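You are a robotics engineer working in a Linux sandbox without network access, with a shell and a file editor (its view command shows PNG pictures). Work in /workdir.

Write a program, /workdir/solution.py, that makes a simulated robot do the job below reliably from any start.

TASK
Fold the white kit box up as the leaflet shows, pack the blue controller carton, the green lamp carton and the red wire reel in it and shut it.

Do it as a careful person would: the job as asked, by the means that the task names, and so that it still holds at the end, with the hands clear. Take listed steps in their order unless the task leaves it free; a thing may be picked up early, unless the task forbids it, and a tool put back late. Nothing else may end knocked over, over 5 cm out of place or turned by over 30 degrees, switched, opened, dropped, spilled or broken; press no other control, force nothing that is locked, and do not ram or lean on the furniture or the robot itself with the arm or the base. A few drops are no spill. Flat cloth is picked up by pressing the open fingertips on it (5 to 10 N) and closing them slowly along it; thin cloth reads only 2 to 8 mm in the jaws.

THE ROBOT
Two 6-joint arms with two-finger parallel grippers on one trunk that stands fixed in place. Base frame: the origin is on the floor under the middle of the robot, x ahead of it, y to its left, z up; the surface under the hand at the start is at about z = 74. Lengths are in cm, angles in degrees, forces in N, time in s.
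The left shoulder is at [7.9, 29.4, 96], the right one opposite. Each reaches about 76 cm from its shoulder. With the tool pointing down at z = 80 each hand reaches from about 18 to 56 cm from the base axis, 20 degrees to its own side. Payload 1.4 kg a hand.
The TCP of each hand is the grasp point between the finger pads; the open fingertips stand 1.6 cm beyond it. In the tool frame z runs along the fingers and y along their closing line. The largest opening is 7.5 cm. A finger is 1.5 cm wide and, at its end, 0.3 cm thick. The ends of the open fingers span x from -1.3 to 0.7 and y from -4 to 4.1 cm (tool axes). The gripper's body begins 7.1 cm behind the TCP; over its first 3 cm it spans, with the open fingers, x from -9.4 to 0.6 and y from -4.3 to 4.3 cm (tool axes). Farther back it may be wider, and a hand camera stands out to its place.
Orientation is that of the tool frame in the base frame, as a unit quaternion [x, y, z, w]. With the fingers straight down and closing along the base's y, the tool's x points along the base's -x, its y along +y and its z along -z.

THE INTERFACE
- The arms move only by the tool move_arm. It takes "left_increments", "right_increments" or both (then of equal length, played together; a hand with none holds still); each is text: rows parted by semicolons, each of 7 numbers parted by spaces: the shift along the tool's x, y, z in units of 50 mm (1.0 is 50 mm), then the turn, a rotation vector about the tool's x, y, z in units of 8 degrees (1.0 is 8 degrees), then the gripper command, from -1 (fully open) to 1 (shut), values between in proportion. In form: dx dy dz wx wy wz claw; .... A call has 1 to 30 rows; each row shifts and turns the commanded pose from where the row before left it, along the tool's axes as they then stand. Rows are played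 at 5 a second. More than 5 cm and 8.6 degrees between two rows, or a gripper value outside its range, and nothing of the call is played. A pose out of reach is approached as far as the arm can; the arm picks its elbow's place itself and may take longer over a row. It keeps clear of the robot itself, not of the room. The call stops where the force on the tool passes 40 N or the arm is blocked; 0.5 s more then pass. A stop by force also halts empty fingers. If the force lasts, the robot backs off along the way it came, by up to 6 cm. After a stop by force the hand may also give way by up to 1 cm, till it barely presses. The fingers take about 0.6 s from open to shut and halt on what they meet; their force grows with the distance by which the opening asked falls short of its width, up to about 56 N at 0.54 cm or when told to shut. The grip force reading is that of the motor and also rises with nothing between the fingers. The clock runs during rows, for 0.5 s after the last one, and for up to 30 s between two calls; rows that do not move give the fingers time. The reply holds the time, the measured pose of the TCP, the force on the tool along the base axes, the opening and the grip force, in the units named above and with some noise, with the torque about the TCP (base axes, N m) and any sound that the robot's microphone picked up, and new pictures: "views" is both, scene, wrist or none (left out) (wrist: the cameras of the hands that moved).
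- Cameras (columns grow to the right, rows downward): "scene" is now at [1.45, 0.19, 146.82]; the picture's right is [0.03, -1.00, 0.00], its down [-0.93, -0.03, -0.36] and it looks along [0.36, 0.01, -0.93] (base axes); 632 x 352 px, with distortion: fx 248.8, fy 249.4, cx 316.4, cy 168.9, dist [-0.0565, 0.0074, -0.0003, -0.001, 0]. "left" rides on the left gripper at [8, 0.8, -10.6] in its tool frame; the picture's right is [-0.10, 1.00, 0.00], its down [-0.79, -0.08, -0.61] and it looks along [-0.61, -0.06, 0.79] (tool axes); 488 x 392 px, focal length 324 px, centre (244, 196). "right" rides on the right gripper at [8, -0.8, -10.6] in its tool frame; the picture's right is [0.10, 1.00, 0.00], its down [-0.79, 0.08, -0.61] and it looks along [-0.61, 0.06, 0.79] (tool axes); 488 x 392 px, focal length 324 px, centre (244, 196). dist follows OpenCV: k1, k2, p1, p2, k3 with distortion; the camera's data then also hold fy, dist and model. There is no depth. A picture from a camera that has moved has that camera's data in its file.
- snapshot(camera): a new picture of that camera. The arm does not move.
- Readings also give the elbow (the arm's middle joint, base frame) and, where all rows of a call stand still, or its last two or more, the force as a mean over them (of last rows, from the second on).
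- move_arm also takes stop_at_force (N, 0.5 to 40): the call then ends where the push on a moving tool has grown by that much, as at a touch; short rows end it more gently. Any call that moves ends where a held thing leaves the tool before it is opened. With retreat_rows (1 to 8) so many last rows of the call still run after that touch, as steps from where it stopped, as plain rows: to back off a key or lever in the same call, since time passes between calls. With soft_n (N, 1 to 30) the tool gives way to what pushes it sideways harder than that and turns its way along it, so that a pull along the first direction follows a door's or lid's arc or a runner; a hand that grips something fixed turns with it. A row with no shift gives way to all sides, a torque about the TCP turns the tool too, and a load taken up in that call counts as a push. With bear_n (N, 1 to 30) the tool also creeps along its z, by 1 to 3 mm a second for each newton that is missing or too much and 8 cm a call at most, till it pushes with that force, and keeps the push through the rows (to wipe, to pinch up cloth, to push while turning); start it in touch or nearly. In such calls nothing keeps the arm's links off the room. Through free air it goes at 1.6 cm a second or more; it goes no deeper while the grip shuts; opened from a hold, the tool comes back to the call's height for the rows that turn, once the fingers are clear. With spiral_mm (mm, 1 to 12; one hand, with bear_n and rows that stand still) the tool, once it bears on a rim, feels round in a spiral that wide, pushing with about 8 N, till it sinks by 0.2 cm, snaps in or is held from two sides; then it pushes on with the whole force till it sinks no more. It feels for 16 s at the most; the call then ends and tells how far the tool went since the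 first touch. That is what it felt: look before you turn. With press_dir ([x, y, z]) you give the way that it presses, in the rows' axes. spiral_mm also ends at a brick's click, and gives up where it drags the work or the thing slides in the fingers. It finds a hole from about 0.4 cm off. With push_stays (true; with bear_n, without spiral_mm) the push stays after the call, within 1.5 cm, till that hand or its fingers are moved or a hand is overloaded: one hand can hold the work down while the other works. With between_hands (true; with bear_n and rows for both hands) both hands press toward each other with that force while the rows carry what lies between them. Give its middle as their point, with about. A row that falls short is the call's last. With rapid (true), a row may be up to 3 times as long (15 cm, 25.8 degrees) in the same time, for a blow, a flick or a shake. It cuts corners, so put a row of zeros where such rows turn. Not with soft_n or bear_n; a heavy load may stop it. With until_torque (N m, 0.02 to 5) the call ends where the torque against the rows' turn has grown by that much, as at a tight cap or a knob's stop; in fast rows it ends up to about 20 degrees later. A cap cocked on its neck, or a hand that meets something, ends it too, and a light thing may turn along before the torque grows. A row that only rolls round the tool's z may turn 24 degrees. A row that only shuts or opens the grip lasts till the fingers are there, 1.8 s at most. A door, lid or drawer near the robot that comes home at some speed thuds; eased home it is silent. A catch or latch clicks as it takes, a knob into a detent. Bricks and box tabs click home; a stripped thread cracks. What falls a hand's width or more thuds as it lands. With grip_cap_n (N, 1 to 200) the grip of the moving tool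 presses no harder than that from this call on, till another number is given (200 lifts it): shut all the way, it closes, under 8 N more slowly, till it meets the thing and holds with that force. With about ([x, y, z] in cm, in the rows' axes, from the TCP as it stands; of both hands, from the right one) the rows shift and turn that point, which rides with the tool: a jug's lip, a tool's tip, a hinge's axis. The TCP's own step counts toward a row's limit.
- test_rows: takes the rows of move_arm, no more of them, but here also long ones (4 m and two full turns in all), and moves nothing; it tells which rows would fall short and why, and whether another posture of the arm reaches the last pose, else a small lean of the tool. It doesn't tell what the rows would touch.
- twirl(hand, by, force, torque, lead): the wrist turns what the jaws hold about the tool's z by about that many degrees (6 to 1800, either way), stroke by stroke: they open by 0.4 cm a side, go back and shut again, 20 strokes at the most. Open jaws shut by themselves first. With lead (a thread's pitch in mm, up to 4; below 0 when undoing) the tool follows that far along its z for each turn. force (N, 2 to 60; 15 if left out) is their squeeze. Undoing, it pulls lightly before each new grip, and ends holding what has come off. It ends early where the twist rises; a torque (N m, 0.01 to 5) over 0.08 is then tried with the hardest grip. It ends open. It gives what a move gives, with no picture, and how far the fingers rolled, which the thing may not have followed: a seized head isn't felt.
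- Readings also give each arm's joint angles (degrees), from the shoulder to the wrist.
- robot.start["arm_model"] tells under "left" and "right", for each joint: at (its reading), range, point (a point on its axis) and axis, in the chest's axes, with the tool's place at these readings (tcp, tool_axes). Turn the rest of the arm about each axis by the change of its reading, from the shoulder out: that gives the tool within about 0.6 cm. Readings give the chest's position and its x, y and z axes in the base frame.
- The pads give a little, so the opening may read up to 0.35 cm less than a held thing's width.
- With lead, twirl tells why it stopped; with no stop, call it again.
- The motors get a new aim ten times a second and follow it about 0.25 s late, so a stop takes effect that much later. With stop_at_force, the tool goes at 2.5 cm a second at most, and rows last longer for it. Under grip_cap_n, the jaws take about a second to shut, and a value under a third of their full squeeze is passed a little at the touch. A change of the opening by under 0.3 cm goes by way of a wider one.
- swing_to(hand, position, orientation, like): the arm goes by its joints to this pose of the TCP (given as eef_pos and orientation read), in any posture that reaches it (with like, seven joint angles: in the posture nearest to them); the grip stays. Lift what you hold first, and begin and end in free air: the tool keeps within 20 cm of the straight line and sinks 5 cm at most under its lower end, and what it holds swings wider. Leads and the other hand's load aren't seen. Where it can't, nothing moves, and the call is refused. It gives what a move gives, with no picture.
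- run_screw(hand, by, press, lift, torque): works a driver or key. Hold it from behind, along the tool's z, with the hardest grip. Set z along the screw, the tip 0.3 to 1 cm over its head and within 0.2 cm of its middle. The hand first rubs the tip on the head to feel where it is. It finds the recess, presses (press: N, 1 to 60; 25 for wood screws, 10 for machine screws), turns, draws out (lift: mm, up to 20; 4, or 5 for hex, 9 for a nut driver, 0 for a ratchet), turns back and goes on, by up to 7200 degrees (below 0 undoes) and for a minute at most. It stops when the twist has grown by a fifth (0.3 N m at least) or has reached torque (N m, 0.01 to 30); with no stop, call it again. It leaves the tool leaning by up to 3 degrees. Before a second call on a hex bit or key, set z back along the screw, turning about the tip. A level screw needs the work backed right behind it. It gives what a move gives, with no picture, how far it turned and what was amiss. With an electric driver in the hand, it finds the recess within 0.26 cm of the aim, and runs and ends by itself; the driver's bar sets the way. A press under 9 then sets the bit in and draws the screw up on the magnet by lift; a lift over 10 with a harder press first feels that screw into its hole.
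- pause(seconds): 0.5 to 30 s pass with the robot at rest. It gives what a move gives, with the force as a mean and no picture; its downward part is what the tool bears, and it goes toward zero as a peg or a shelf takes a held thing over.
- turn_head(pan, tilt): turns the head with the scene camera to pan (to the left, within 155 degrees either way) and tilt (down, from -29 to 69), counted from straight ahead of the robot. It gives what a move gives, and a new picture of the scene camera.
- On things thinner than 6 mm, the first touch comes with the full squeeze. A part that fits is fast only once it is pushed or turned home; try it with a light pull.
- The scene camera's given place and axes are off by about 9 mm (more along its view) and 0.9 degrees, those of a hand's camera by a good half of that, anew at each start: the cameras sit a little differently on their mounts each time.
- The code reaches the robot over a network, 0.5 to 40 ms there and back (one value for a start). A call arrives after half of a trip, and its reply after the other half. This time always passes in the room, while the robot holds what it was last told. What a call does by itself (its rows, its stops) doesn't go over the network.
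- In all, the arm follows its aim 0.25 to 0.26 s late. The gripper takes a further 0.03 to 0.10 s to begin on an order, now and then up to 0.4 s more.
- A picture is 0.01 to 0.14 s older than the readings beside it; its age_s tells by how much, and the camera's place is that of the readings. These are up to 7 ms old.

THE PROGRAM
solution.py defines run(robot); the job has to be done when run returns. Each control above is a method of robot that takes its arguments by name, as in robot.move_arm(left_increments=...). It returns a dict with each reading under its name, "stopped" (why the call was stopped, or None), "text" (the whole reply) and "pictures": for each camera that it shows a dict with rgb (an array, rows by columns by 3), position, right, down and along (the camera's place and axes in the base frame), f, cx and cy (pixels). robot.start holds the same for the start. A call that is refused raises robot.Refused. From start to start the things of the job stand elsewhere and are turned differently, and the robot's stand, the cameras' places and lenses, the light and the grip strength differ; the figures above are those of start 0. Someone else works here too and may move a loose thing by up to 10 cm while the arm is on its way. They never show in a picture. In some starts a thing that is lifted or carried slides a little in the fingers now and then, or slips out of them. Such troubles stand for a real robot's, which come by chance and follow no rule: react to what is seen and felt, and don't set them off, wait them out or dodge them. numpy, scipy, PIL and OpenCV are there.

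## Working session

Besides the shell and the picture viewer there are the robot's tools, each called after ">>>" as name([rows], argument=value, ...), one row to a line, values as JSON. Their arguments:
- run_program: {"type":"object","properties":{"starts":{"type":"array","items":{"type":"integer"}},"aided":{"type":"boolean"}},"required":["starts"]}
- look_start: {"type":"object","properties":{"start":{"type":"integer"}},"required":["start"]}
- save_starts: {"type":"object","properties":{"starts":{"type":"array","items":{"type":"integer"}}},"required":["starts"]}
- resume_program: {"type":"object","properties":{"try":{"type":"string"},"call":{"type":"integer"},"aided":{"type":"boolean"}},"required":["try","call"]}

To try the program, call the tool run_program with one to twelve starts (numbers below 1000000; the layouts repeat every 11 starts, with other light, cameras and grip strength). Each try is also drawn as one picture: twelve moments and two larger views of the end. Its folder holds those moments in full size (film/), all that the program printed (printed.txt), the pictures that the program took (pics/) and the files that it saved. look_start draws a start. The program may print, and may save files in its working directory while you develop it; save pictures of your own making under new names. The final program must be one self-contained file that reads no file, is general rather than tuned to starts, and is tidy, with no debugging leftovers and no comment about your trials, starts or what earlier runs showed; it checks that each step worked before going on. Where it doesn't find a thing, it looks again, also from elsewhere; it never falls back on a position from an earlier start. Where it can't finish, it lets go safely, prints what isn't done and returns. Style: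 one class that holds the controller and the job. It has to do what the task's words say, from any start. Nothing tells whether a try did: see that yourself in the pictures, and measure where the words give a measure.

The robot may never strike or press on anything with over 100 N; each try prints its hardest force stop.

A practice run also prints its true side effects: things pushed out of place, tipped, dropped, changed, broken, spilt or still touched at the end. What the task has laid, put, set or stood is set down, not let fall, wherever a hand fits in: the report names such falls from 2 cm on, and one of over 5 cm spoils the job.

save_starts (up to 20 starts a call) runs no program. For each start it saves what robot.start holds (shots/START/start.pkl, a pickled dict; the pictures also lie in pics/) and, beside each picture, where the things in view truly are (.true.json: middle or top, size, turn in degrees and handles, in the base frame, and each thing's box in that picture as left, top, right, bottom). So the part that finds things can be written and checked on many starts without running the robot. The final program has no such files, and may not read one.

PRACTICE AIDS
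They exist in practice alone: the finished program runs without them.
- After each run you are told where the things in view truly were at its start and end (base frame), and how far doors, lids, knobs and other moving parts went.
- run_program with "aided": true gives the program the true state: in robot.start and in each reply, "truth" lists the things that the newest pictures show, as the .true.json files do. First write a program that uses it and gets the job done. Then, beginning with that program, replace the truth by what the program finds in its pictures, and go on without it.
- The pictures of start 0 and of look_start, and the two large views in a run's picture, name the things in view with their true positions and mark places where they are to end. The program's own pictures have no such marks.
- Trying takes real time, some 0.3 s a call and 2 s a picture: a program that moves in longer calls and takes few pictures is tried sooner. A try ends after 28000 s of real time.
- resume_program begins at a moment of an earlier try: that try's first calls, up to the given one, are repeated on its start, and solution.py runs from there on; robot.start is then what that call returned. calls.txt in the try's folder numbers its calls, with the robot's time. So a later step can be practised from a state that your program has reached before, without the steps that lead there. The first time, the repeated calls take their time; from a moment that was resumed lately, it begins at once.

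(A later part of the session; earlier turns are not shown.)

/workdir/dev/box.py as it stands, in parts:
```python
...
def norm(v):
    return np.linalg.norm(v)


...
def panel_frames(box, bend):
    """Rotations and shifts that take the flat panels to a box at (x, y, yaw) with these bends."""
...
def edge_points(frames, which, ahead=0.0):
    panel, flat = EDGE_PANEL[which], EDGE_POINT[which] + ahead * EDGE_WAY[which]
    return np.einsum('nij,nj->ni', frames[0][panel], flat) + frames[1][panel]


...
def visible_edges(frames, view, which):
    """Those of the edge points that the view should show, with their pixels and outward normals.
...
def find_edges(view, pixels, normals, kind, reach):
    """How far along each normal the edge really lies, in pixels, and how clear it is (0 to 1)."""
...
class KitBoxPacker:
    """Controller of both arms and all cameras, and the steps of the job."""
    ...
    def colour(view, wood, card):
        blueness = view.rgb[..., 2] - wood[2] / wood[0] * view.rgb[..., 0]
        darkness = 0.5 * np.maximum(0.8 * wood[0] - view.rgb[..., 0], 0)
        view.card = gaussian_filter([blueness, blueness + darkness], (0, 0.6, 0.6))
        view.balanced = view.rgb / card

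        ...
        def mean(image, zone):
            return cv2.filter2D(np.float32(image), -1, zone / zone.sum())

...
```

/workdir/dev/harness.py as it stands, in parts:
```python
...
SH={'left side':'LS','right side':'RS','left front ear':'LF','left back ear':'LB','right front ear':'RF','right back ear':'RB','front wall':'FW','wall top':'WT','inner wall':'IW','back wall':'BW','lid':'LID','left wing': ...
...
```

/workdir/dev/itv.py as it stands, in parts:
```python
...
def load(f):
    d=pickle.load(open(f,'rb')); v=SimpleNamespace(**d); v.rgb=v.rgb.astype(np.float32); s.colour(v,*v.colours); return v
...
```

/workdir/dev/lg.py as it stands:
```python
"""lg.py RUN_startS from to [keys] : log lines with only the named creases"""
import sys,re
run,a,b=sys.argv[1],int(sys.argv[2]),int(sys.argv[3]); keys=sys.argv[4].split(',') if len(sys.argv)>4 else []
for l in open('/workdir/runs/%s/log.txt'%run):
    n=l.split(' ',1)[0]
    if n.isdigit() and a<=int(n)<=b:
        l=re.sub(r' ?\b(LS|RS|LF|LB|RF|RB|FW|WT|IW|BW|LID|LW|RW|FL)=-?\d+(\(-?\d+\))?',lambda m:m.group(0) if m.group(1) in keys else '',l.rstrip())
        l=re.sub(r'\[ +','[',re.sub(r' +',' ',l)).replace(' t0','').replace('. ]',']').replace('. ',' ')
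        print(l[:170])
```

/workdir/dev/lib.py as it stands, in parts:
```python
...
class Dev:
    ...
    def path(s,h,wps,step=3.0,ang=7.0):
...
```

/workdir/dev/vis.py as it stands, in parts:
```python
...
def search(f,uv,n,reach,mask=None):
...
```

```bash
cd /workdir; for s in 22 27; do echo == $s; awk '/MARK 12/{f=1} f' runs/075_start$s/log.txt | grep -E "WT=" | sed -E 's/ (LS|RS|LF|LB|RF|RB|FW|LW|RW)=-?[0-9]+//g' | awk '{match($0,/WT=[0-9]+/); w=substr($0,RSTART,RLENGTH); if(w!=p) print; p=w}' | cut -c1-190; done; grep -h "inner wall\|wall top" -r runs/07[0-4]_start*/printed.txt | head -2; for d in runs/07[0-5]_start*; do echo -n "$(basename $d):$(grep -E 'WT=' $d/log.txt | grep -v look | tail -1 | grep -oE 'WT=[0-9]+' | cut -c4-) "; done
```

```text
== 22
795 look  0.79 box [  36.     1.6 -180.5] err [-0.2 -0.7 -0.5] WT=80(76) IW=99(102) FL=62(90)(84)(93)
797 approach/travel l[-3.3  1.2  8.7] F[1 0 2] w0.0 WT=76 IW=102 FL=60 B36.2,2.3,180 t0
800 look l 0.61 box [  36.1    1.6 -180.7] err [-0.1 -0.7 -0.7] WT=80(76) IW=99(102) FL=62(90)(84)(93)
801 hold/settle l[-3.4  1.9  3.3] F[ 0 -1  2] w0.0 WT=76 IW=102 FL=60 B36.2,2.3,180 t0
816 look r 0.58 box [  35.9    1.2 -179. ] err [-0.2 -0.7  0. ] WT=81(76) IW=99(102) BW=22 FL=62(90)(85)(93)
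817 shut_lid/lift_off l[-3.2  1.9  2.5] F[-4  2 -2] w0.0 WT=76 IW=102 BW=23 FL=60 B36.1,1.9,-179 t0
823 look l 0.62 box [  35.9    1.1 -179.2] err [-0.2 -0.8 -0.2] WT=81(76) IW=99(102) BW=22 FL=62(90)(85)(93)
824 hold/settle l[ 0.1 -6.5  6.6] F[0 0 0] w0.0 WT=76 IW=102 BW=23 FL=60 B36.1,1.9,-179 t0
827 hold/press l[ 0.1 -6.3  5.1] F[-1 -3 22] w0.0 WT=78 IW=100 BW=23 FL=60 B36.1,1.8,-179 t0
828 hold/press l[ 0.2 -6.3  5. ] F[-1 -3 24] w0.0 WT=81 IW=98 BW=23 FL=60 B36.1,1.8,-179 t0
829 shut_lid/hold l[ 0.2 -6.2  5. ] F[-3 -6 25] w0.0 WT=84 IW=95 BW=23 FL=60 B36.1,1.8,-179 t0
830 swing_lid/travel r[ 0.1 30.1 12.3] F[0 0 1] w0.0 WT=86 IW=93 BW=23 FL=60 B36.1,1.8,-179 t0
831 shut_lid/swing_lid r[ 0.4 21.3  2. ] F[-3  1 -2] w0.0 WT=87 IW=92 BW=23 FL=60 B36.1,1.8,-179 t0
868 look  0.78 box [  35.9    1.6 -178.1] err [-0.2 -0.7 -0.1] WT=81(87) IW=99(92) BW=88 LID=95 FL=86(90)(89)(92)
== 27
835 look  0.82 box [  35.7    1.7 -182.4] err [ 0.1 -0.  -0.4] WT=81 IW=99 FL=58(90)(92)
837 approach/travel l[-3.3  1.   8.9] F[0 1 2] w0.0 WT=80 IW=99 FL=57 B35.6,1.7,178 t0
858 look r 0.58 box [  35.8    1.5 -181.8] err [ 0.2 -0.1  0.2] WT=81 IW=99 BW=21 FL=57(90)(92)
859 shut_lid/lift_off l[-2.9  1.9  2.4] F[-3  2 -1] w0.0 WT=80 IW=99 BW=23 FL=57 B35.6,1.6,178 t0
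865 look l 0.70 box [  35.7    1.5 -181.7] err [ 0.1 -0.1  0.3] WT=81 IW=99 BW=22 FL=58(90)(92)
866 hold/settle l[ 0.2 -6.8  6.7] F[0 0 1] w0.0 WT=80 IW=99 BW=23 FL=57 B35.6,1.6,178 t0
869 hold/press l[ 0.2 -6.2  5.1] F[-2 -3 22] w0.0 WT=84 IW=95 BW=23 FL=57 B35.6,1.6,178 t0
870 hold/press l[ 0.2 -6.2  5. ] F[-1 -5 23] w0.0 WT=87 IW=92 BW=23 FL=57 B35.6,1.6,178 t0
871 hold/press l[ 0.4 -6.3  4.8] F[-2 -4 27] w0.0 WT=89 IW=90 BW=23 FL=57 B35.6,1.6,178 t0
873 swing_lid/travel r[ 0.2 30.2 12.2] F[0 0 1] w0.0 WT=90 IW=90 BW=23 FL=57 B35.6,1.5,178 t0
911 look  0.87 box [  35.9    2.2 -181.1] err [ 0.1 -0.1 -0.1] WT=81(90) IW=99(89) BW=87 LID=95 FL=86(90)(90)(92)
070_start0:77 071_start1:76 071_start10:84 071_start7:77 071_start9:77 072_start13:74 072_start19:77 072_start3:77 072_start4: 072_start5: 072_start6:47 073_start15:80 073_start16:76 073_start21:33 073_start24: 073_start28:79 073_start30:82 074_start16:77 074_start21:85 074_start22:94 074_start23:76 074_start24:79 074_start25:78 075_start22:87 075_start23:77 075_start26:76 075_start27:90 075_start29:77 075_start31:77 
```

```bash
cd /workdir; python3 - <<'E'
import json,glob
f=sorted(glob.glob('shots/*/pics/*scene.true.json')+glob.glob('shots/*/*scene.true.json'))[0]
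d=json.load(open(f))
d=d if isinstance(d,list) else d.get('things',d)
for t in d[:40]:
    if 'wall top' in t['name'] or t['name'] in('white kit box','white kit box inside'): print(t)
E
cat src/e_fold.py
```

```text
{'name': 'white kit box', 'centre': [41.4, 5.3, 74.1], 'size': [17.3, 13.3, 0.3], 'yaw': -72.0, 'tilt': 0, 'foot_top_z': [74.0, 74.3], 'box': [275, 116, 335, 162]}
{'name': 'white kit box inside', 'top': [41.6, 5.4, 74.3], 'size': [14.6, 9.6], 'yaw': -72.0}
{'name': 'white kit box wall top', 'centre': [29.9, 1.7, 74.1], 'moves': 'turns', 'axis': [-0.3, 0.95, 0.0], 'pivot': [30.2, 1.8, 74.1], 'now': -0.0, 'shut_open': [90.0, 0.0], 'box': [288, 163, 340, 178]}
    def carry_path(self, goal):
        """The hand and the poses that take the box, held by an upright side, farthest toward goal."""
        change = vec(*(goal - self.box)[:2], wrap(goal[2] - self.box[2]))
        sides = [side for side in HANDS if self.bend[side + ' side'] > 70]
        best = 0, None, None
        for lean, hand, side, way in product((0, 15, -15, 25, -25), HANDS, sides, (1, -1)):
            path = []
            for part in np.linspace(0, 1, 11):
                x, y, yaw = self.box + part * change
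                axes, spot = turn(Z, yaw), vec(-8.65 * SIDE[side], 1.5 * way - 0.05 * lean, 2.7)
                path.append((vec(x, y, TABLE) + axes @ spot, tool(way * axes[:, 1], axes[:, 1], lean)))
            count = self.reachable(hand, path, 3)
            if count > best[0]:
                count = min(count, self.reachable(hand, [(p + 6 * Z, R) for p, R in path], 3))
                best = max(best, (count, hand, path[:count]), key=lambda option: option[0])
            if best[0] == len(path):
                break
        if best[0] < 2:
            raise Trouble('the box is out of reach')
        return best[1], best[2], self.box + change * (best[0] - 1) / 10

    def carry(self, goal):
        """Take the box by a side and draw it over the table toward a pose."""
        hand, path, _ = self.carry_path(goal)
        self.approach(hand, path[0][0] + 5.5 * Z, path[0][1], 4)
        again, path, end = self.carry_path(goal)
        if again != hand:
            return self.retire(hand)
        self.travel({hand: (path[0][0] + 3.6 * Z, path[0][1], 4)}, height=6)
        self.go(hand, path[0], stop_at_force=12)
        self.grip(hand, 0, 20)
        self.go(hand, *path, step=1.5, angle=5, wait=2, holding=True)
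        self.box = end
        self.grip(hand, 3)
        self.go(hand, (path[-1][0] + 4 * Z, path[-1][1]), step=1.5)
        self.retire(hand)
        self.look(moved=1.5)

    def station(self, goal, slack=2.0):
        """Have the box at this pose, with the items out of its way."""
        self.look()
        for _ in range(12):
            if norm((goal - self.box)[:2]) < slack and abs(wrap(goal[2] - self.box[2])) < 3 * slack:
                return
            self.clear_table()
            upright = max(self.bend['left side'], self.bend['right side']) > 70
            (self.carry if upright else self.line_up)(goal)
        raise Trouble('the box cannot be brought into place')

    # ---------------------------------------------------------------- folding

    def approach(self, hand, p, R, opening, height=9):
        """Hover at a pose over the box and make sure from there that it still is where it was."""
        self.travel({hand: (p, R, opening)}, height, grip_cap_n=200)
        self.check_place(hand)

    def check_place(self, hand):
        before = self.box
        self.look(hand)
        if norm((self.box - before)[:2]) > 1.5 or abs(wrap(self.box[2] - before[2])) > 6:
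            raise Trouble('the box has moved')

    def hold(self, hand, spot, force, lean, sideways=0.0):
        """Hold the box down at a spot of its frame with the shut fingers."""
        R = tool(-X, SIDE[hand] * Y, lean)
        self.approach(hand, self.at(*spot[:2], max(7, spot[2] + 4)) - 2 * R[:, 2], R, 0)
        p = self.at(*spot)
        p += self.settle(hand, p + 1.2 * Z, R) * [1, 1, 0]
        asked = self.press(hand, p, R, force)
        if np.any(sideways):
            self.go(hand, self.pushing(hand, p, R, sideways - asked * Z), step=0.4)

    def lift_off(self, hand):
        """Take a hand that has been holding the box down off it and aside."""
        p, R = self.pose(hand)
        self.go(hand, (p + Z, R), step=0.5)
        self.go(hand, (p + 4 * Z - 3 * R[:, 2], R), step=2)
        self.retire(hand)

    def crease(self, name):
        """Where a panel lying on the table is hinged, its way out, and the way along for the camera."""
        out = self.way(PANELS[name][2])
        along = np.cross(Z, out)
        return self.at(*FOLDS[name].hinge, CARD / 2), out, along if along[0] < 0 else -along

    def steer(self, goals, slack, axes=X + Y + Z, limit=35):
        """Bring each hand to its goal (p, R, force), making up for the arm's give along these axes."""
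        goals = {hand: (p + FLEX * force * axes, R, force) for hand, (p, R, force) in goals.items()}
        for _ in range(4):
            paths = {hand: [self.pushing(hand, p + self.lead[hand], R, force)]
                     for hand, (p, R, force) in goals.items()}
            if not self.move(paths, step=0.7, angle=4):
                raise Trouble(f'a push was stopped: {self.read["stopped"] or "out of reach"}')
            misses = {hand: (p - self.pose(hand)[0]) * axes for hand, (p, _, _) in goals.items()}
            for hand, miss in misses.items():
                self.lead[hand] = self.lead[hand] + 0.8 * miss * min(1, 2 / norm(miss))
                if norm(self.lead[hand]) > 6 or (norm(miss) > slack and norm(self.force(hand)) > limit):
                    raise Trouble(f'the {hand} hand is held back')
            if max(map(norm, misses.values())) < slack:
                return

    def follow(self, hand, *steps):
        """Push along a path of (p, R, force)."""
        for step in steps:
            self.steer({hand: step}, 0.7, X + Y)

    def pinch(self, hand, name):
        """Break a crease: one fingertip presses beside it while the other lifts the panel's edge."""
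        length = FOLDS[name].length
        wide = length + 1.5

        def astride(inner, width, lean):
            return inner + width / 2 * raised(out, -lean), tool(along, out, lean)

        hinge, out, along = self.crease(name)
        self.approach(hand, *astride(hinge - 0.7 * out + 7 * Z, wide, 0), wide)
        hinge, out, along = self.crease(name)
        lean = 3.0
        hinge = hinge + CARD / 2 * Z
        hinge += self.settle(hand, *astride(hinge - 0.7 * out + 1.3 * Z, wide, lean)) * [1, 1, 0]
        inner = hinge - 0.7 * out
        push = -self.press(hand, *astride(inner, wide, lean), 24, inner) * Z
        for _ in range(3):
            torque = 100 * np.cross(Z, out) @ self.read[hand + '_torque']
            balance = torque / (self.force(hand)[2] * wide / 2)  # 1: all on the inner tip, -1: the outer
            if 0.2 < balance < 0.85:
                break
            lean += np.clip(2 * (balance - 0.5), -2, 1.2)
            self.go(hand, self.pushing(hand, *astride(inner, wide, lean), push, inner))
        self.go(hand, self.pushing(hand, *astride(inner, length + 0.6, lean), push, inner))
        holding = self.play({hand: [(self.q[hand], 0)]}, wait=3, holding=True, grip_cap_n=17)
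        while holding and lean > -33 and self.width(hand) > length - 1.5:
            self.bend[name] = max(self.bend[name], rest_after(9 - lean))
            lean -= 4.4
            width = self.width(hand)
            inner = hinge - max(0, width + 0.15 - length) * out
            holding = self.move({hand: [self.pushing(hand, *astride(inner, width, lean), push, inner)]},
                                angle=1.5, holding=True)
        self.call('pause', seconds=2)
        width = min(wide, self.width(hand) + 0.9)
        self.move({hand: [(*astride(hinge + 0.6 * Z, width, lean), width),
                          (*astride(hinge - 0.4 * out + 0.9 * Z, wide, lean), wide)]}, step=0.5, wait=2)
        self.go(hand, (hinge + length / 2 * out + 7 * Z, tool(along)))
        self.look(hand, moved=1)

    def slip_under(self, hand, name, depth):
        """Slide the shut fingers along the table under a panel's raised edge."""
        hinge, out, along = self.crease(name)
        R, start = tool(along, out, 42), hinge + (FOLDS[name].length + 1.5) * out + 0.3 * Z
        self.travel({hand: (start + 1.5 * Z, R, 0)}, height=8)
        fix = self.settle(hand, start, R)
        self.go(hand, (start + fix[2] * Z - (1.5 + depth) * out, R), step=0.7)

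    def overbend(self, hand, name, peak):
        """Push a panel round its crease to the peak angle and let it spring back."""
        hinge, out, along = self.crease(name)
        length, rest = FOLDS[name].length, self.bend[name]

        def arc(angle):
            radius = np.interp(angle, [30, 80], [length - 1.1, 1.3 + 0.4 * length])
            normal = raised(out, angle + 90)
            R = tool(along, out, np.interp(angle, [0, 40, 70, 130], [42, 38, 25, 10]))
            p = hinge + radius * raised(out, angle) - 0.3 * normal * (angle > 45)
            return p, R, CREASE_MOMENT / radius * normal * (angle > rest)

        self.working = {name: (0, 112), **{ear: (-51, 4) for ear in CREASES if PANELS[ear][0] == name}}
        self.slip_under(hand, name, 0.9)
        first = max(65, rest + 15)
        self.go(hand, *[self.pushing(hand, *arc(angle)) for angle in np.arange(20, first, 10)], step=0.7)
        self.follow(hand, *[arc(angle) for angle in np.linspace(first, peak, int((peak - first) / 20) + 2)])
        self.call('pause', seconds=3)
        self.bend[name] = rest_after(peak - 10)
        back = min(70, self.bend[name] - 5)
        R = arc(back)[1]
        self.go(hand, *[arc(angle)[:2] for angle in np.linspace(peak, back, 6)],
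                (hinge + 4 * out + 4 * Z, R), step=0.9, angle=5)
        self.go(hand, (hinge + 4 * out + 9 * Z, tool(along, out, 15)))

    def fold_up(self, hand, name):
        """Fold a panel up from the table so that it stays at its angle."""
        fold, holder = FOLDS[name], OTHER[hand]
        peak = fold.peak
        for attempt in range(8):
            if self.bend[name] >= fold.enough:
                return self.retire(hand)
            if self.bend[name] < (13 if attempt < 3 else 10):
                self.pinch(hand, name)
                continue
            self.retire(hand)
            self.hold(holder, (*fold.hold, CARD), 26, 26)
            self.overbend(hand, name, peak)
            self.lift_off(holder)
            self.look(hand, moved=1)
            if self.bend[name] > 40:
                peak = min(175, peak + max(0, fold.enough + 3 - self.bend[name]) / 0.667)
        raise Trouble(f'the {name} does not stay up')

    def fold_side(self, hand):
        self.station(self.facing_away(), 4)
        self.fold_up(hand, hand + ' side')

    def turn_ear(self, hand, name, peak):
        """Take an ear from above and swing it inward round its upright crease."""
        _, crease, out, outline = PANELS[name]

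        def held(angle, way):
            axes, origin = (part[NAMES.index(name)] for part in panel_frames(self.box, {**self.bend, name: angle}))
            spot = np.sign(outline[0][0]) * 11.4 * X + crease + (3.3 if way < 0 else 4.6) * out
            return origin + axes @ spot, tool(way * axes @ out)

        angles = np.linspace(self.bend[name], peak, 18)
        count, way = max((self.reachable(hand, [held(angle, way) for angle in angles]), -way) for way in (1, -1))
        way = -way
        if count < 6:
            raise Trouble(f'the {name} is out of reach')
        p, R = held(angles[0], way)
        self.travel({hand: (p + 4.5 * Z, R, 3.5)}, height=8)
        self.go(hand, (p + self.settle(hand, p + 3 * Z, R), R), stop_at_force=12)
        self.grip(hand, 0, 45)
        self.go(hand, *[held(angle, way) for angle in angles[:count]], holding=True)
        self.call('pause', seconds=1.5)
        self.bend[name] = rest_after(angles[count - 1] - 3)
        self.go(hand, *[held(angle, way) for angle in np.linspace(angles[count - 1], self.bend[name], 6)])
        self.grip(hand, 2.2)
        p, R = self.aim(hand)
        self.go(hand, (p + 3 * Z, R), (p + 6 * Z, R), (p + 7 * Z + 7 * self.way(out), R), step=1.5)
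        self.look(hand)

    def fold_ears(self, end):
        """Fold in the two ears at one end while the other hand holds the other end down."""
        self.working = {f'{side} {end} ear': (-51, 115) for side in HANDS}
        self.station(LID_TO_RIGHT, 3)
        hand, spot = ('left', (0, 11, CARD)) if end == 'front' else ('right', (0, -11, CARD))
        self.hold(OTHER[hand], spot, 22, 30)
        for name in self.working:
            peak = 160
            for _ in range(4):
                if self.bend[name] < 84:
                    self.turn_ear(hand, name, peak)
                    peak += 4 * (self.bend[name] > 70)
            if self.bend[name] < 81:
                raise Trouble(f'the {name} does not stay in')
        self.retire(hand)
        self.lift_off(OTHER[hand])
```

```bash
cd /workdir; for a in "26 380 470" "31 356 450"; do set -- $a; echo == $1; awk -v a=$2 -v b=$3 '$1>=a && $1<=b' runs/075_start$1/log.txt | grep -E "look|TROUBLE|MARK|turn_ear/go|turn_ear " | grep -vE "hardest" | awk '/look|TROUBLE|MARK/{print;next} /LB=1[3-9][0-9]/{print}' | sed -E 's/ (LS|RS|LF|RF|FW|WT|IW)=-?[0-9]+(\([0-9-]+\))?//g' | cut -c1-140; done; python3 dev/lg.py 075_start26 255 272 RS | grep -v hardest | cut -c1-150
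```

```text
== 26
381 look l 0.89 box [  37.1    2.8 -179.1] err [ 0.1 -0.1  0.9] RB=-31 LB=-17
389 fold_ears/turn_ear r[-5.3  3.4  3. ] F[4 4 2] w0.2 LB=132 RB=-29 B37.0,2.8,-180 t1
390 fold_ears/turn_ear r[-6.5  2.5  3. ] F[3 4 4] w0.2 LB=152 RB=-29 B37.0,2.8,-180 t1
391 fold_ears/turn_ear l[  0.3 -11.1   0. ] F[-2 -4 19] w0.0 r[-6.5  2.5  3. ] F[3 4 6] w0.2 LB=153 RB=-29 B37.0,2.8,-180 t1
397 look r 0.89 box [  37.1    2.7 -179.2] err [ 0.1 -0.1  0.8] RB=-31 LB=-0(85)
403 fold_ears/turn_ear r[-5.4  3.2  2.9] F[3 4 0] w0.0 LB=138 RB=-29 B37.0,2.8,-180 t0
404 fold_ears/turn_ear r[-7.2  2.1  2.9] F[4 3 1] w0.0 LB=158 RB=-29 B37.0,2.8,-180 t0
405 fold_ears/turn_ear l[  0.4 -11.2  -0. ] F[-2 -4 19] w0.0 r[-7.2  2.1  2.9] F[2 3 1] w0.0 LB=158 RB=-29 B37.0,2.8,-180 t0
411 look r 0.70 box [  37.1    2.7 -179.2] err [ 0.1 -0.1  0.8] RB=-31 LB=-0(92)
417 fold_ears/turn_ear r[-5.6  3.   3. ] F[-2 -1  0] w0.0 LB=135 RB=-29 B37.0,2.8,-180 t0
418 fold_ears/turn_ear r[-6.9  2.1  2.8] F[3 3 0] w0.0 LB=155 RB=-29 B37.0,2.8,-180 t0
419 fold_ears/turn_ear l[  0.3 -11.2   0. ] F[-1 -2 19] w0.0 r[-7.   2.1  2.8] F[3 3 0] w0.0 LB=156 RB=-29 B37.0,2.8,-180 t0
425 look r 0.69 box [  37.1    2.6 -179.1] err [ 0.1 -0.1  0.9] RB=-31 LB=-0(92)
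430 fold_ears/turn_ear r[-5.5  3.   3. ] F[ 0 -1  1] w0.0 LB=135 RB=-29 B37.0,2.7,-180 t0
431 fold_ears/turn_ear r[-6.9  2.   2.9] F[4 2 1] w0.0 LB=156 RB=-29 B37.0,2.7,-180 t0
432 fold_ears/turn_ear l[  0.4 -11.1   0. ] F[-1 -3 18] w0.0 r[-7.   1.9  3. ] F[2 1 1] w0.0 LB=156 RB=-29 B37.0,2.7,-180 t0
438 look r 0.72 box [  37.1    2.6 -179.1] err [ 0.1 -0.1  0.9] RB=-31 LB=-0(93)
438 TROUBLE the left back ear does not stay in ['fold_ears']
445 look  0.79 box [  37.1    2.5 -179.2] err [ 0.2 -0.1  0.8] RB=-30 LB=-0(93)
449 look l 0.82 box [  37.1    2.5 -179.2] err [ 0.2 -0.1  0.8] RB=-30 LB=96(93)
467 look r 0.79 box [  37.1    2.4 -179. ] err [ 0.2 -0.1  1. ] RB=27 LB=0(93)
== 31
364 fold_ears/turn_ear r[-5.3  3.5  2.8] F[ 3  1 -3] w0.2 LB=131 RB=-20 B37.5,2.7,-179 t0
365 fold_ears/turn_ear r[-6.6  2.6  2.8] F[ 0  1 -1] w0.2 LB=152 RB=-20 B37.4,2.6,-180 t0
366 fold_ears/turn_ear l[ -0. -11.   0.] F[-1 -2 18] w0.0 r[-6.6  2.6  2.8] F[ 1  2 -1] w0.3 LB=152 RB=-20 B37.4,2.6,-180 t0
372 look r 0.84 box [  36.9    2.3 -179.9] err [-0.4 -0.3  0.1] RB=-22 LB=-0(85)
378 fold_ears/turn_ear r[-5.6  3.3  3. ] F[3 3 0] w0.0 LB=134 RB=-20 B37.3,2.6,-180 t0
379 fold_ears/turn_ear r[-7.   2.3  3. ] F[0 1 0] w0.0 LB=153 RB=-20 B37.3,2.6,-180 t0
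380 fold_ears/turn_ear l[ -0.1 -11.2   0.1] F[-1 -3 17] w0.0 r[-7.   2.3  3. ] F[1 0 1] w0.0 LB=153 RB=-20 B37.3,2.6,-180 t0
386 look r 0.69 box [  36.9    2.3 -179.9] err [-0.4 -0.3  0.1] RB=-23(-20) LB=-0(90)
392 fold_ears/turn_ear r[-5.6  3.1  3.1] F[-1  0  0] w0.0 LB=134 RB=-20 B37.3,2.5,-180 t0
393 fold_ears/turn_ear r[-7.1  2.1  3.2] F[5 2 0] w0.0 LB=155 RB=-20 B37.3,2.5,-180 t0
394 fold_ears/turn_ear l[ -0.  -11.2   0. ] F[-1 -3 18] w0.0 r[-7.2  2.1  3.1] F[5 3 1] w0.0 LB=156 RB=-20 B37.3,2.5,-180 t0
400 look r 0.68 box [  36.9    2.3 -179.8] err [-0.4 -0.2  0.2] RB=-23(-20) LB=-0(92)
406 fold_ears/turn_ear r[-5.6  3.1  3. ] F[3 2 1] w0.0 LB=134 RB=-20 B37.3,2.5,-180 t0
407 fold_ears/turn_ear r[-7.   2.2  3. ] F[-2  0  0] w0.0 LB=153 RB=-20 B37.3,2.5,-180 t0
408 fold_ears/turn_ear l[ -0.  -11.2  -0. ] F[-2 -3 17] w0.0 r[-7.   2.2  3. ] F[-1 -1  0] w0.0 LB=154 RB=-20 B37.3,2.5,-180 t0
414 look r 0.69 box [  36.9    2.3 -179.8] err [-0.4 -0.2  0.2] RB=-23(-20) LB=-0(92)
414 TROUBLE the left back ear does not stay in ['fold_ears']
421 look  0.71 box [  36.9    2.3 -179.8] err [-0.4 -0.2  0.2] RB=-19 LB=-0(92)
425 look l 0.77 box [  36.9    2.3 -180. ] err [-0.4 -0.2  0. ] RB=-20 LB=96(92)
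441 look r 0.74 box [  36.9    2.2 -179.7] err [-0.4 -0.2 -0.7] RB=30 LB=6(92)
255 pinch/settle r[11.2 0.2 1.5] F[0 0 1] w6.6 B36.3,0.8,-91
256 pinch/press r[11.3 0 0.2] F[0 1 1] w6.6 B36.3,0.8,-91
257 pinch/press r[11.6 -0.3 -0.2] F[-1 4 24] w6.6 B36.3,0.8,-91
258 fold_up/pinch r[11.4 -0.1 -0.2] F[3 2 24] w6.6 B36.3,0.8,-91
259 fold_up/pinch r[11.6 -0.3 -0.2] F[-2 3 24] w6.6 B36.3,0.8,-91
260 fold_up/pinch r[11.4 -0.1 -0.2] F[4 3 23] w6.6 B36.3,0.8,-91
261 fold_up/pinch r[11.4 -0.1 -0.1] F[4 3 24] w6.6 B36.3,0.8,-91
262 fold_up/pinch r[11.1 -0.3 -0.2] F[2 2 23] w5.8 B36.3,0.8,-92
263 fold_up/pinch r[10.9 -0.1 0.1] F[4 2 23] w5.7 RS=5 B36.3,0.8,-92
264 fold_up/pinch r[10.9 -0.2 0.3] F[3 2 24] w5.7 RS=10 B36.3,0.8,-92
265 fold_up/pinch r[10.9 -0.1 0.6] F[2 2 24] w5.7 RS=16 B36.3,0.8,-92
266 fold_up/pinch r[10.8 -0.1 0.8] F[1 2 23] w5.7 RS=21 B36.3,0.8,-91
267 fold_up/pinch r[11 -0.1 1] F[0 1 20] w5.0 RS=25 B36.3,0.8,-91
268 fold_up/pinch r[11.1 -0.2 1] F[2 2 22] w4.8 RS=27 B36.3,0.8,-91
269 fold_up/pinch r[10.9 -0.2 1.2] F[0 1 22] w4.8 RS=32 B36.3,0.8,-91
270 fold_up/pinch r[10.8 -0.3 1.4] F[-1 1 22] w4.8 RS=36 B36.3,0.8,-91
270 TROUBLE the right hand cannot reach [36.2 -9.6 75.7] ['fold_side', 'fold_up', 'pinch', 'pushing']
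270 <lambda> r[10.8 -0.3 1.4] F[-1 1 22] w4.8 RS=36 B36.3,0.8,-91
271 back_off/withdraw r[11.5 -0.2 2.2] F[4 -4 3] w6.2 RS=12 B36.3,0.9,-92
272 retire/travel RS=12 B36.3,0.9,-92
```

```bash
cd /workdir; cat dev/ov.py | head -30; ls runs/075_start26/v039[5-7].pkl runs/075_start26/v041[01].pkl; python3 dev/ov.py 075_start26 396,397,410,448 true
```

```text
"""overlay: ov.py run n[,n] [est|true]"""
import sys,glob; sys.path.insert(0,'/workdir/dev')
from harness import *
def load(run,n):
    d=pickle.load(open(glob.glob('/workdir/runs/%s*/v%04d.pkl'%(run,n))[0],'rb')); v=SimpleNamespace(**d); v.rgb=v.rgb.astype(np.float32)
    KitBoxPacker.colour(v,*v.colours); v.true={k:v.T[k]['now'] if k in v.T else 0 for k in CREASES}; return v
def overlay(v,box,bend,scale=2,size=(480,400),edges=True):
    fr=panel_frames(box,bend); im=(255*(np.clip(v.rgb,0,255)/255)**0.8).astype(np.uint8); im[v.mask>0]=im[v.mask>0]*0.7+[0,0,60]
    if v.name=='scene': scale*=2.2
    c=project(v,fr[1][0]+fr[0][0]@vec(0,4,2))*scale if v.name=='scene' else vec(244,196)*scale
    im=cv2.resize(im,None,fx=scale,fy=scale,interpolation=cv2.INTER_CUBIC)
    if edges:
        w,px,nm,kd=visible_edges(fr,v,np.arange(len(EDGE_POINT))); sh,cl=find_edges(v,px,nm,kd,2)
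        for p,s_,k in zip(px,sh,cl): cv2.circle(im,tuple(((p+0.5)*scale).astype(int)),1,(0,200,0) if k>0.25 and abs(s_)<1.5 else (255,0,0),-1)
    return cv2.getRectSubPix(im,size,tuple(map(float,c)))
if __name__=='__main__':
    ims=[]
    for n in sys.argv[2].split(','):
        v=load(sys.argv[1],int(n)); mode=sys.argv[3] if len(sys.argv)>3 else 'true'
        ims.append(overlay(v,v.box,v.true if mode=='true' else v.bend,1.25,(610,490),mode!='none'))
    ims+=[0*ims[0]]*(len(ims)%2)
    cv2.imwrite('/workdir/tmp/a.png',np.vstack([np.hstack(ims[i:i+2]) for i in range(0,len(ims),2)])[...,::-1])
runs/075_start26/v0396.pkl
runs/075_start26/v0397.pkl
runs/075_start26/v0410.pkl
runs/075_start26/v0411.pkl
```

View /workdir/tmp/a.png

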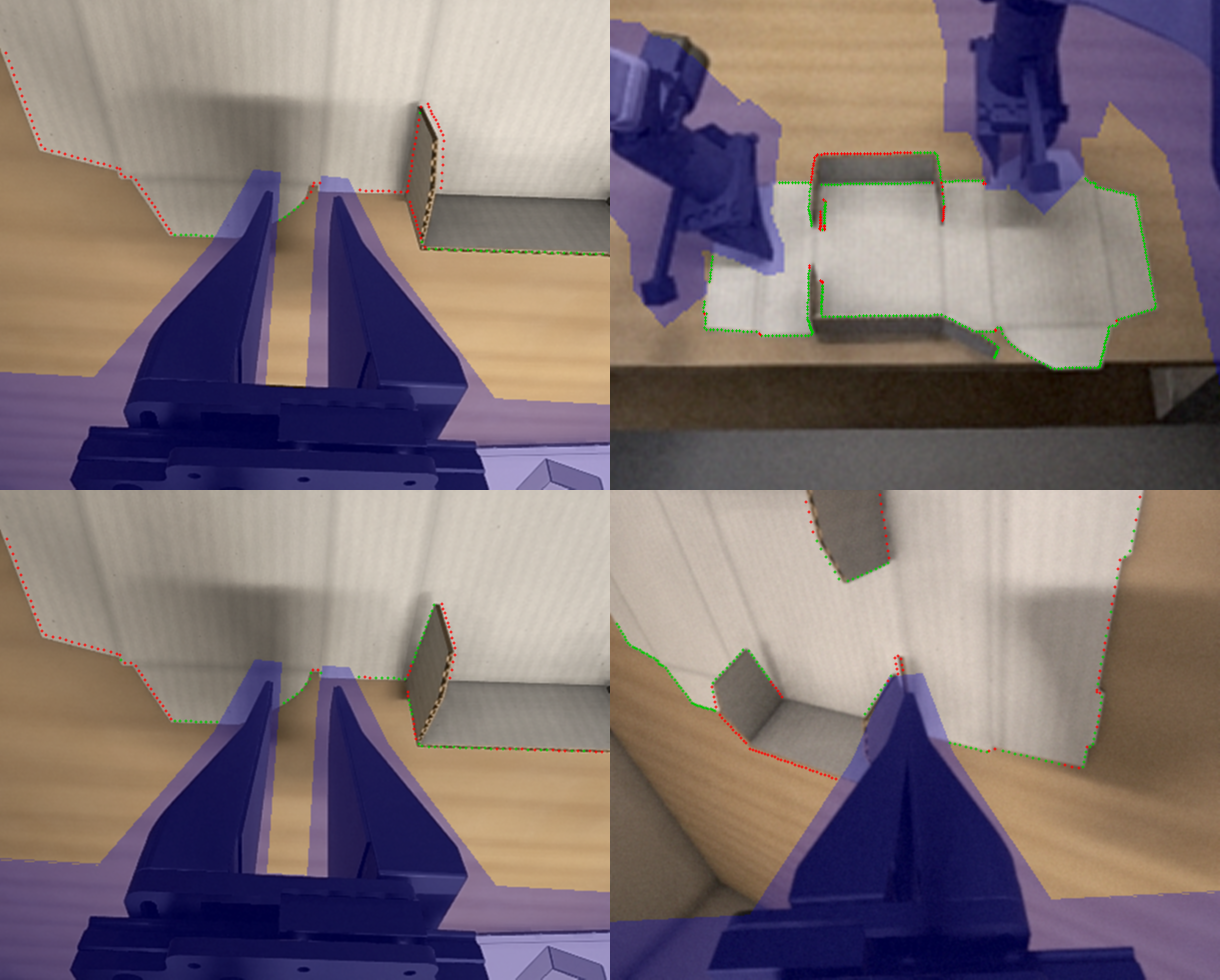

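```bash
cd /workdir; sed -n 1,75p src/a_head.py; grep -n "def visible_edges" -A75 src/a_head.py
```

```text
"""Fold the white kit box, pack the two cartons and the reel, and shut the lid.

Lengths are in cm, angles in degrees, forces in N. A pose is the place of the point between the
fingertips together with the tool's axes. The box frame has its origin on the table under the
middle of the floor, x toward the right side and y toward the lid.
"""
import re
from collections import namedtuple
from contextlib import suppress
from itertools import product
from types import SimpleNamespace

import cv2
import numpy as np
from scipy.ndimage import gaussian_filter, map_coordinates
from scipy.optimize import least_squares
from scipy.spatial.transform import Rotation

X, Y, Z = np.eye(3)
TABLE = 74.0
STAND = 17.2  # the grippers stay ahead of this x, clear of the robot's own stand

HANDS = ('left', 'right')
SIDE = {'left': 1, 'right': -1}
OTHER = {'left': 'right', 'right': 'left'}
JOINTS = [0, 1, 3, 4, 5, 6]  # the readings that belong to real joints
STIFFNESS = np.array([300, 210, 210, 15, 15.5, 10.5])  # N m / rad
TIP = 1.6  # from the TCP to the fingertips
OPEN = 7.5
# Likely size of an arm's errors: joint offsets, place and turn of its base and of its camera.
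ARM_ERRORS = np.repeat([2.0, 0.9, 1.0, 0.5, 0.4], [6, 3, 3, 3, 3])
HEAD_ERRORS = np.repeat([0.8, 0.6], 3)

CARD = 0.3
SLOT = (2.9, 6.55, -6.12, -5.67)  # the floor's slots: x from, x to (on both sides), y from, y to
BLUE, GREEN, REEL = 'blue controller carton', 'green lamp carton', 'red wire reel'
ITEMS = {BLUE: (7.6, 5.2), GREEN: (7.0, 3.8), REEL: (4.8, 4.8)}
ITEM_HEIGHT = 1.8
# Where the items go, from the middle of the inside; y counts toward the end that the reel goes to.
PLACES = {BLUE: (-4.1, 0), GREEN: (3.1, -2.35), REEL: (3.4, 2.45)}

FLEX = 0.08  # cm / N that the fingertips give way sideways beyond what the joints tell
CREASE_MOMENT = 18.0  # N cm
# Poses of the box (x, y, yaw) in which the hands reach the panels that are worked on.
LID_TO_RIGHT = np.array([37.0, 3.0, -180.0])
LID_TO_ROBOT = np.array([50.0, 0.0, 90.0])
PACKING = np.array([35.5, 1.5, -180.0])

# The panels that are lifted from the table: the middle of the crease, the panel's length, where
# the box is held meanwhile, the angle to bend it to and the least angle that it has to keep.
Fold = namedtuple('Fold', 'hinge length hold peak enough')
FOLDS = {'left side': Fold((-8.65, 0), 5.15, (1.5, 0), 162, 84),
         'right side': Fold((8.65, 0), 5.15, (-1.5, 0), 162, 84),
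         'front wall': Fold((0, -6.65), 5.1, None, None, None),
         'inner wall': Fold((2.8, -12.45), 4.85, None, None, None),
         'flap': Fold((0, 24), 4.2, (0, 15.5), 103, 50),
         'left wing': Fold((-8.25, 18.7), 4.25, (1, 18), 170, 89),
         'right wing': Fold((8.25, 18.7), 4.25, (-1, 18), 170, 89)}


class Trouble(Exception):
    """A step cannot be carried out."""


def vec(*values):
    return np.array(values, float)


def norm(v):
    return np.linalg.norm(v)


def unit(v):
    return np.asarray(v, float) / norm(v)

311:def visible_edges(frames, view, which):
312-    """Those of the edge points that the view should show, with their pixels and outward normals.
313-
314-    An edge is of kind 0 where a bright face ends, of kind 1 where a steep one stands out on the table.
315-    """
316-    points = edge_points(frames, which)
317-    pixels, depth = project(view, points), (points - view.p) @ view.R[:, 2]
318-    keep = (depth > 3) & (pixels > 4).all(1) & (pixels < vec(*view.mask.shape[::-1]) - 5).all(1)
319-    keep[keep] = view.mask[pixels[keep, 1].astype(int), pixels[keep, 0].astype(int)] == 0
320-    which, pixels, depth, high = which[keep], pixels[keep], depth[keep], points[keep, 2] > TABLE + 1
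321-    if not len(which):
322-        return which, pixels, pixels, which
323-    way = project(view, edge_points(frames, which, 0.05)) - pixels
324-    normals = way[:, ::-1] * [1, -1] / (np.linalg.norm(way, axis=1, keepdims=True) + 1e-9)
325-    probes = pixels + vec(0.2, 1.3, -0.2, -1.3)[:, None, None] * normals
326-    far, lit = (part.reshape(4, -1) for part in cast(frames, view.p, rays(view, probes)))
327-    kind = (high & ~lit.any(0)).astype(int)
328-    inside = np.where(kind, far < 1e3, lit)
329-    keep = (inside[0] == inside[1]) & (inside[2] == inside[3]) & (inside[0] != inside[2])
330-    keep &= abs(np.minimum(far[0], far[2]) - depth) < 0.4
331-    normals[inside[0]] *= -1
332-    return which[keep], pixels[keep], normals[keep], kind[keep]
333-
334-
335-def find_edges(view, pixels, normals, kind, reach):
336-    """How far along each normal the edge really lies, in pixels, and how clear it is (0 to 1)."""
337-    steps = np.arange(-np.ceil(reach) - 2, np.ceil(reach) + 2.1, 0.5)
338-    line = pixels[:, None] + steps[:, None] * normals[:, None]
339-    aside = 1.5 * normals[:, None, ::-1] * [1, -1]
340-    layer = np.broadcast_to(kind, (len(steps), len(kind)))
341-    profile = np.mean([map_coordinates(view.card, (layer, *(line + k * aside).T[::-1]), order=1,
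342-                                       mode='nearest').T for k in (-1, 0, 1)], 0)
343-    inside, outside, drop = profile[:, :-8], profile[:, 8:], profile[:, 2:-6] - profile[:, 6:-2]
344-    steps, line, rows = steps[4:-4], line[:, 4:-4], np.arange(len(pixels))
345-    contrast = np.clip((inside - outside) / (abs(inside) + abs(outside) + 8), 0, 1)
346-    score = contrast ** 2 * np.sqrt(np.maximum(drop, 0)) * np.exp(-0.5 * (steps / reach) ** 2)
347-    score *= map_coordinates(view.mask, line.T[::-1], order=0, cval=1).T == 0
348-    best = np.clip(score.argmax(1), 1, len(steps) - 2)
349-    for _ in range(3):
350-        climb = np.argmax([drop[rows, best + k] + 1e-6 * (k == 0) for k in (-1, 0, 1)], 0) - 1
351-        best = np.clip(best + climb, 1, len(steps) - 2)
352-    a, b, c = (drop[rows, best + k] for k in (-1, 0, 1))
353-    shift = steps[best] + 0.25 * np.clip((c - a) / np.maximum(2 * b - a - c, 1e-3), -1, 1)
354-    return shift, np.where(score.max(1) > 0.3, contrast[rows, best], 0)
355-
356-
```

```bash
cd /workdir; cat > /tmp/f.py <<'E'
import sys,glob,pickle,re; sys.path.insert(0,'/workdir/dev')
from ov import *
s=KitBoxPacker.__new__(KitBoxPacker)
for run,ns in (('075_start26',(396,397)),('075_start26',(410,411)),('075_start31',(371,372))):
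    vs=[load(run,n) for n in ns]; v=vs[0]; s.box=v.box; s.bend=dict(v.bend); name='left back ear'
    print({SH[k]:(round(b),round(v.true[k])) for k,b in s.bend.items() if b or v.true[k]})
    bends=[2*(s.bend[n]!=0) for n in CREASES]; spread=np.r_[.5,.5,2,bends]
    for w in vs: spread=np.r_[spread,np.repeat([0.03,0.02] if w.name=='scene' else [0.1,0.25],3)]
    fit=s.fit(vs,s.box,s.bend,spread,1.05); print({SH[k]:round(b) for k,b in fit.bend.items() if b})
    which=np.flatnonzero(EDGE_PANEL==NAMES.index(name))
    for bend in (s.bend,fit.bend):
      for view in fit.cameras:
        out=[]
        for a in (-30,-15,0,15,45,75,81,84,87,90,93,96,99):
            frames=panel_frames(fit.box,{**bend,name:a}); _,*e=visible_edges(frames,view,which)
            window=max(1.5,0.25*view.lens[0,0]/norm(view.p-frames[1][0])); sh,cl=find_edges(view,*e,window)
            out.append('%d:%.1f/%d'%(a,(cl*np.exp(-0.5*(sh/window)**2)-0.3).sum(),len(sh)))
        print(' ',view.name,*out)
E
python3 /tmp/f.py
```

```text
{'FW': (0, 0), 'WT': (0, 2), 'RS': (87, 88), 'RF': (88, 89), 'RB': (-31, -29), 'RW': (0, 0), 'LS': (90, 85), 'LF': (86, 86), 'LB': (93, 85), 'LW': (0, 0)}
{'RS': 87, 'RF': 89, 'RB': -31, 'LS': 88, 'LF': 86, 'LB': 93}
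  right -30:-1.5/6 -15:-2.4/10 0:-0.0/24 15:-6.0/33 45:-11.1/42 75:-10.9/46 81:-5.0/46 84:3.0/46 87:-4.2/46 90:-10.2/46 93:-10.6/46 96:-10.9/46 99:-10.9/46
  scene -30:-4.2/15 -15:-3.9/14 0:3.0/29 15:-4.2/31 45:-8.7/43 75:-7.6/41 81:-4.0/27 84:-2.9/26 87:-2.8/26 90:-2.7/25 93:-1.7/22 96:2.4/9 99:-2.0/15
  right -30:-1.7/6 -15:-2.4/10 0:0.2/23 15:-6.4/33 45:-11.7/43 75:-10.9/45 81:-5.6/45 84:4.0/45 87:-3.1/45 90:-9.3/45 93:-9.9/45 96:-9.7/45 99:-9.9/45
  scene -30:-3.9/14 -15:-3.8/14 0:3.4/28 15:-3.9/31 45:-9.1/42 75:-7.7/42 81:-4.2/27 84:-3.1/27 87:-2.7/26 90:-2.4/25 93:-1.0/21 96:2.5/9 99:-2.3/16
{'WT': (0, 2), 'BW': (0, 0), 'RS': (87, 88), 'RF': (88, 89), 'RB': (-31, -29), 'RW': (0, 0), 'LS': (88, 74), 'LF': (86, 86), 'LB': (93, 92), 'LW': (0, 0)}
{'RS': 87, 'RF': 88, 'RB': -31, 'LS': 88, 'LF': 85, 'LB': 94}
  right -30:-1.8/6 -15:-3.2/13 0:0.2/23 15:-7.0/34 45:-11.2/43 75:-11.7/45 81:-11.4/45 84:-11.5/45 87:-7.6/45 90:-6.1/45 93:-6.7/45 96:-5.0/45 99:-5.4/45
  scene -30:-3.8/14 -15:-3.8/14 0:3.5/28 15:-3.6/32 45:-9.1/42 75:-9.1/42 81:-4.7/27 84:-4.7/27 87:-4.4/26 90:-3.6/25 93:-2.6/22 96:1.3/10 99:-2.2/16
  right -30:-1.8/6 -15:-3.2/13 0:0.2/23 15:-6.6/33 45:-11.4/43 75:-11.7/45 81:-11.4/45 84:-11.4/45 87:-7.6/45 90:-5.2/45 93:-6.0/45 96:-4.8/45 99:-5.7/45
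  scene -30:-3.8/14 -15:-3.8/14 0:3.5/28 15:-3.5/32 45:-9.1/42 75:-8.6/41 81:-4.7/27 84:-4.7/27 87:-4.3/26 90:-3.6/25 93:-2.1/21 96:1.7/10 99:-1.9/15
{'WT': (0, 1), 'BW': (0, 0), 'LID': (0, 0), 'RS': (85, 86), 'RF': (87, 89), 'RB': (-22, -20), 'RW': (0, 0), 'LS': (91, 85), 'LF': (0, 87), 'LB': (93, 85), 'LW': (0, 0)}
{'RS': 85, 'RF': 88, 'RB': -22, 'LS': 91, 'LB': 93}
  right -30:-2.1/7 -15:-4.4/17 0:-0.5/25 15:-7.7/35 45:-12.1/43 75:-11.9/46 81:-10.5/46 84:-0.9/46 87:0.1/46 90:-6.5/46 93:-10.3/46 96:-11.8/46 99:-11.4/46
  scene -30:-6.0/20 -15:-4.1/16 0:2.9/30 15:-5.1/35 45:-8.8/42 75:-7.7/43 81:-3.0/27 84:-1.3/26 87:-2.2/26 90:-1.5/24 93:-1.1/21 96:2.5/9 99:-2.5/17
  right -30:-2.1/7 -15:-4.4/17 0:-0.8/26 15:-7.7/35 45:-11.8/43 75:-11.9/46 81:-10.2/46 84:-1.2/46 87:-0.2/46 90:-6.5/46 93:-9.9/46 96:-11.1/46 99:-11.0/46
  scene -30:-6.0/20 -15:-4.1/16 0:2.9/30 15:-5.1/35 45:-8.7/42 75:-8.1/43 81:-3.1/27 84:-1.6/26 87:-2.2/26 90:-1.6/24 93:-1.2/20 96:2.4/8 99:-2.1/16
```

```bash
cd /workdir; cat > /tmp/g.py <<'E'
import sys,glob,pickle,re,time; sys.path.insert(0,'/workdir/dev')
from ov import *
s=KitBoxPacker.__new__(KitBoxPacker)
def ev(views,box,bend,name,angles,allE,pen=0.3,win=0.25):
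    moving={name}
    for panel,(parent,*_) in PANELS.items():
        if parent in moving: moving.add(panel)
    which=np.flatnonzero(np.isin(EDGE_PANEL,[NAMES.index(p) for p in moving]))
    if allE:
        pts=edge_points(panel_frames(box,bend),np.arange(len(EDGE_POINT))); c=edge_points(panel_frames(box,{**bend,name:45}),which).mean(0)
        which=np.union1d(which,np.flatnonzero(np.linalg.norm(pts-c,axis=1)<9))
    out=[]
    for a in angles:
        frames=panel_frames(box,{**bend,name:a}); t=0
        for view in views:
            _,*e=visible_edges(frames,view,which)
            window=max(1.5,win*view.lens[0,0]/norm(view.p-frames[1][0])); sh,cl=find_edges(view,*e,window)
            t+=(cl*np.exp(-0.5*(sh/window)**2)-pen).sum()
        out.append(t)
    return np.array(out)
res=[]
for d in sorted(glob.glob('runs/07[45]_start*')):
    run=d[5:]; txt=open(d+'/log.txt').read()
    m=[re.search(r'^(\d+) MARK %d '%k,txt,re.M) for k in (3,4,5)]
    if not all(m): continue
    a,b,c=[int(x[1]) for x in m]
    for n,h in re.findall(r'^(\d+) look ([lr]) ',txt,re.M):
        n=int(n)
        if not a<n<=c: continue
        vs=[load(run+'/',k) if 0 else None for k in (n-1,n)]
        vs=[]
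        for k in (n-1,n):
            v=SimpleNamespace(**pickle.load(open('%s/v%04d.pkl'%(d,k),'rb'))); v.rgb=v.rgb.astype(np.float32); KitBoxPacker.colour(v,*v.colours); vs.append(v)
        v=vs[0]; true={k:vs[1].T[k]['now'] if k in vs[1].T else 0 for k in CREASES}
        end='front' if n<=b else 'back'
        bends=[2*(v.bend[k]!=0) for k in CREASES]; spread=np.r_[.5,.5,2,bends]
        for w in vs: spread=np.r_[spread,np.repeat([0.03,0.02] if w.name=='scene' else [0.1,0.25],3)]
        fit=s.fit(vs,v.box,v.bend,spread,1.05)
        for side in HANDS:
            name=f'{side} {end} ear'; A=np.arange(-51,115,3.0); row=[]
            for allE,pen,win in ((0,.3,.25),(1,.3,.25),(1,.15,.35),(0,.15,.35)):
                e=ev(fit.cameras,fit.box,v.bend,name,A,allE,pen,win)+2*np.exp(-0.5*((A-v.bend[name])/8)**2); row.append(A[e.argmax()]-true[name])
            res.append(row)
            if max(map(abs,row))>9: print(run,n,h,SH[name],round(true[name]),'prior',round(v.bend[name]),np.round(row))
res=np.abs(res); print(len(res),(res>9).sum(0),np.median(res,0))
E
time python3 /tmp/g.py 2>&1 | tail -45
```

```text
Still running in the background as job /tmp/bash_jobs.1000/cbd21c24b503 (pid 11899).
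```

```bash
cat /tmp/bash_jobs.1000/cbd21c24b503/stdout | cut -c1-90; tail -4 /tmp/bash_jobs.1000/cbd21c24b503/stderr
```

```text
074_start16 358 r LB 85 prior 93 [-136.   -1.   -1.   -1.]
074_start16 384 r LB 91 prior 91 [-34. -34.   5.   5.]
074_start16 397 r LB 91 prior 57 [-34. -34.   2.   2.]
074_start21 373 l LF 84 prior 93 [-132.   -0.   -0.   -0.]
074_start22 405 r LB 87 prior 93 [ -84. -138.    3.    3.]
074_start22 419 r LB 90 prior 93 [ -87. -141.    0.    0.]
074_start22 433 r LB 91 prior 93 [ -88. -142.   -1.  -88.]
074_start22 447 r LB 91 prior 93 [ -88. -142.   -1.   -1.]
074_start22 458 l LB 91 prior 0 [  8.   8.   8. -91.]
074_start22 475 r LB 91 prior 99 [-31. -31.   2.   2.]
074_start22 488 r LB 91 prior 60 [-31. -31.   2.   2.]
074_start24 403 l LF 87 prior 82 [-6. -6. -6.  9.]
074_start24 431 r LB 88 prior 93 [-139. -139.    2.    2.]
074_start24 445 r LB 89 prior 93 [-140. -140.    1.    1.]
074_start24 459 r LB 89 prior 93 [-140. -140.   -5.   -5.]
074_start24 473 r LB 89 prior 93 [-137. -137.    1.    1.]
074_start24 501 r LB 89 prior 97 [-68. -68.   4.   4.]
074_start24 515 r LB 89 prior 21 [-68. -68.   1.   1.]
075_start22 400 r LB 85 prior 85 [-85. -88.   2.  -1.]
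075_start22 414 r LB 85 prior 0 [-85.  14. -85. -85.]
075_start23 354 l LF 85 prior 85 [-88.   2.   2.  -1.]
075_start23 367 l LF 85 prior -5 [-85.   2.   2. -85.]
075_start26 357 l LF 86 prior 86 [-86.   1.   1.   1.]
075_start26 371 l LF 86 prior -3 [  1.   1.   1. -86.]
075_start26 397 r LB 85 prior 93 [-85.  -1.  -1.  -1.]
075_start26 411 r LB 92 prior 93 [-92. -92.   4. -92.]
075_start26 425 r LB 92 prior 93 [-92. -92.   4. -92.]
075_start26 438 r LB 93 prior 93 [-93.   3.   3. -93.]
075_start26 449 l LB 93 prior 0 [  3.   3.   3. -93.]
075_start26 467 r LB 93 prior 96 [-90. -90.   3.   3.]
075_start26 480 r LB 93 prior 0 [  3.   3.   3. -90.]
075_start29 346 l RF -19 prior 4 [22.  1.  1. 22.]
075_start29 388 l LF 86 prior 87 [-89.   1.   1.  -2.]
075_start29 442 r LB 88 prior 87 [-85. -91.  -1.  -1.]
075_start29 456 r LB 88 prior 0 [-88. -88. -88. -88.]
075_start31 332 l LF 87 prior 86 [-90.   0.   0.   0.]
075_start31 345 l LF 87 prior -4 [-87.   0.   0. -87.]
075_start31 372 r LB 85 prior 93 [-85.  -1.   2.   2.]
075_start31 386 r LB 90 prior 93 [-90.   6.   6. -90.]
075_start31 400 r LB 92 prior 93 [-92. -92.   4. -92.]
075_start31 414 r LB 92 prior 93 [-92. -92.   4. -92.]
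075_start31 425 l LB 92 prior 0 [  4.   4.   4. -92.]
075_start31 441 r LB 92 prior 96 [-86. -92.   4.   4.]
075_start31 454 r LB 92 prior 6 [  4.   4.   4. -89.]
252 [37 24  2 19] [1.7  1.6  1.55 1.5 ]

real	10m18.026s
user	10m17.182s
sys	0m0.298s
```

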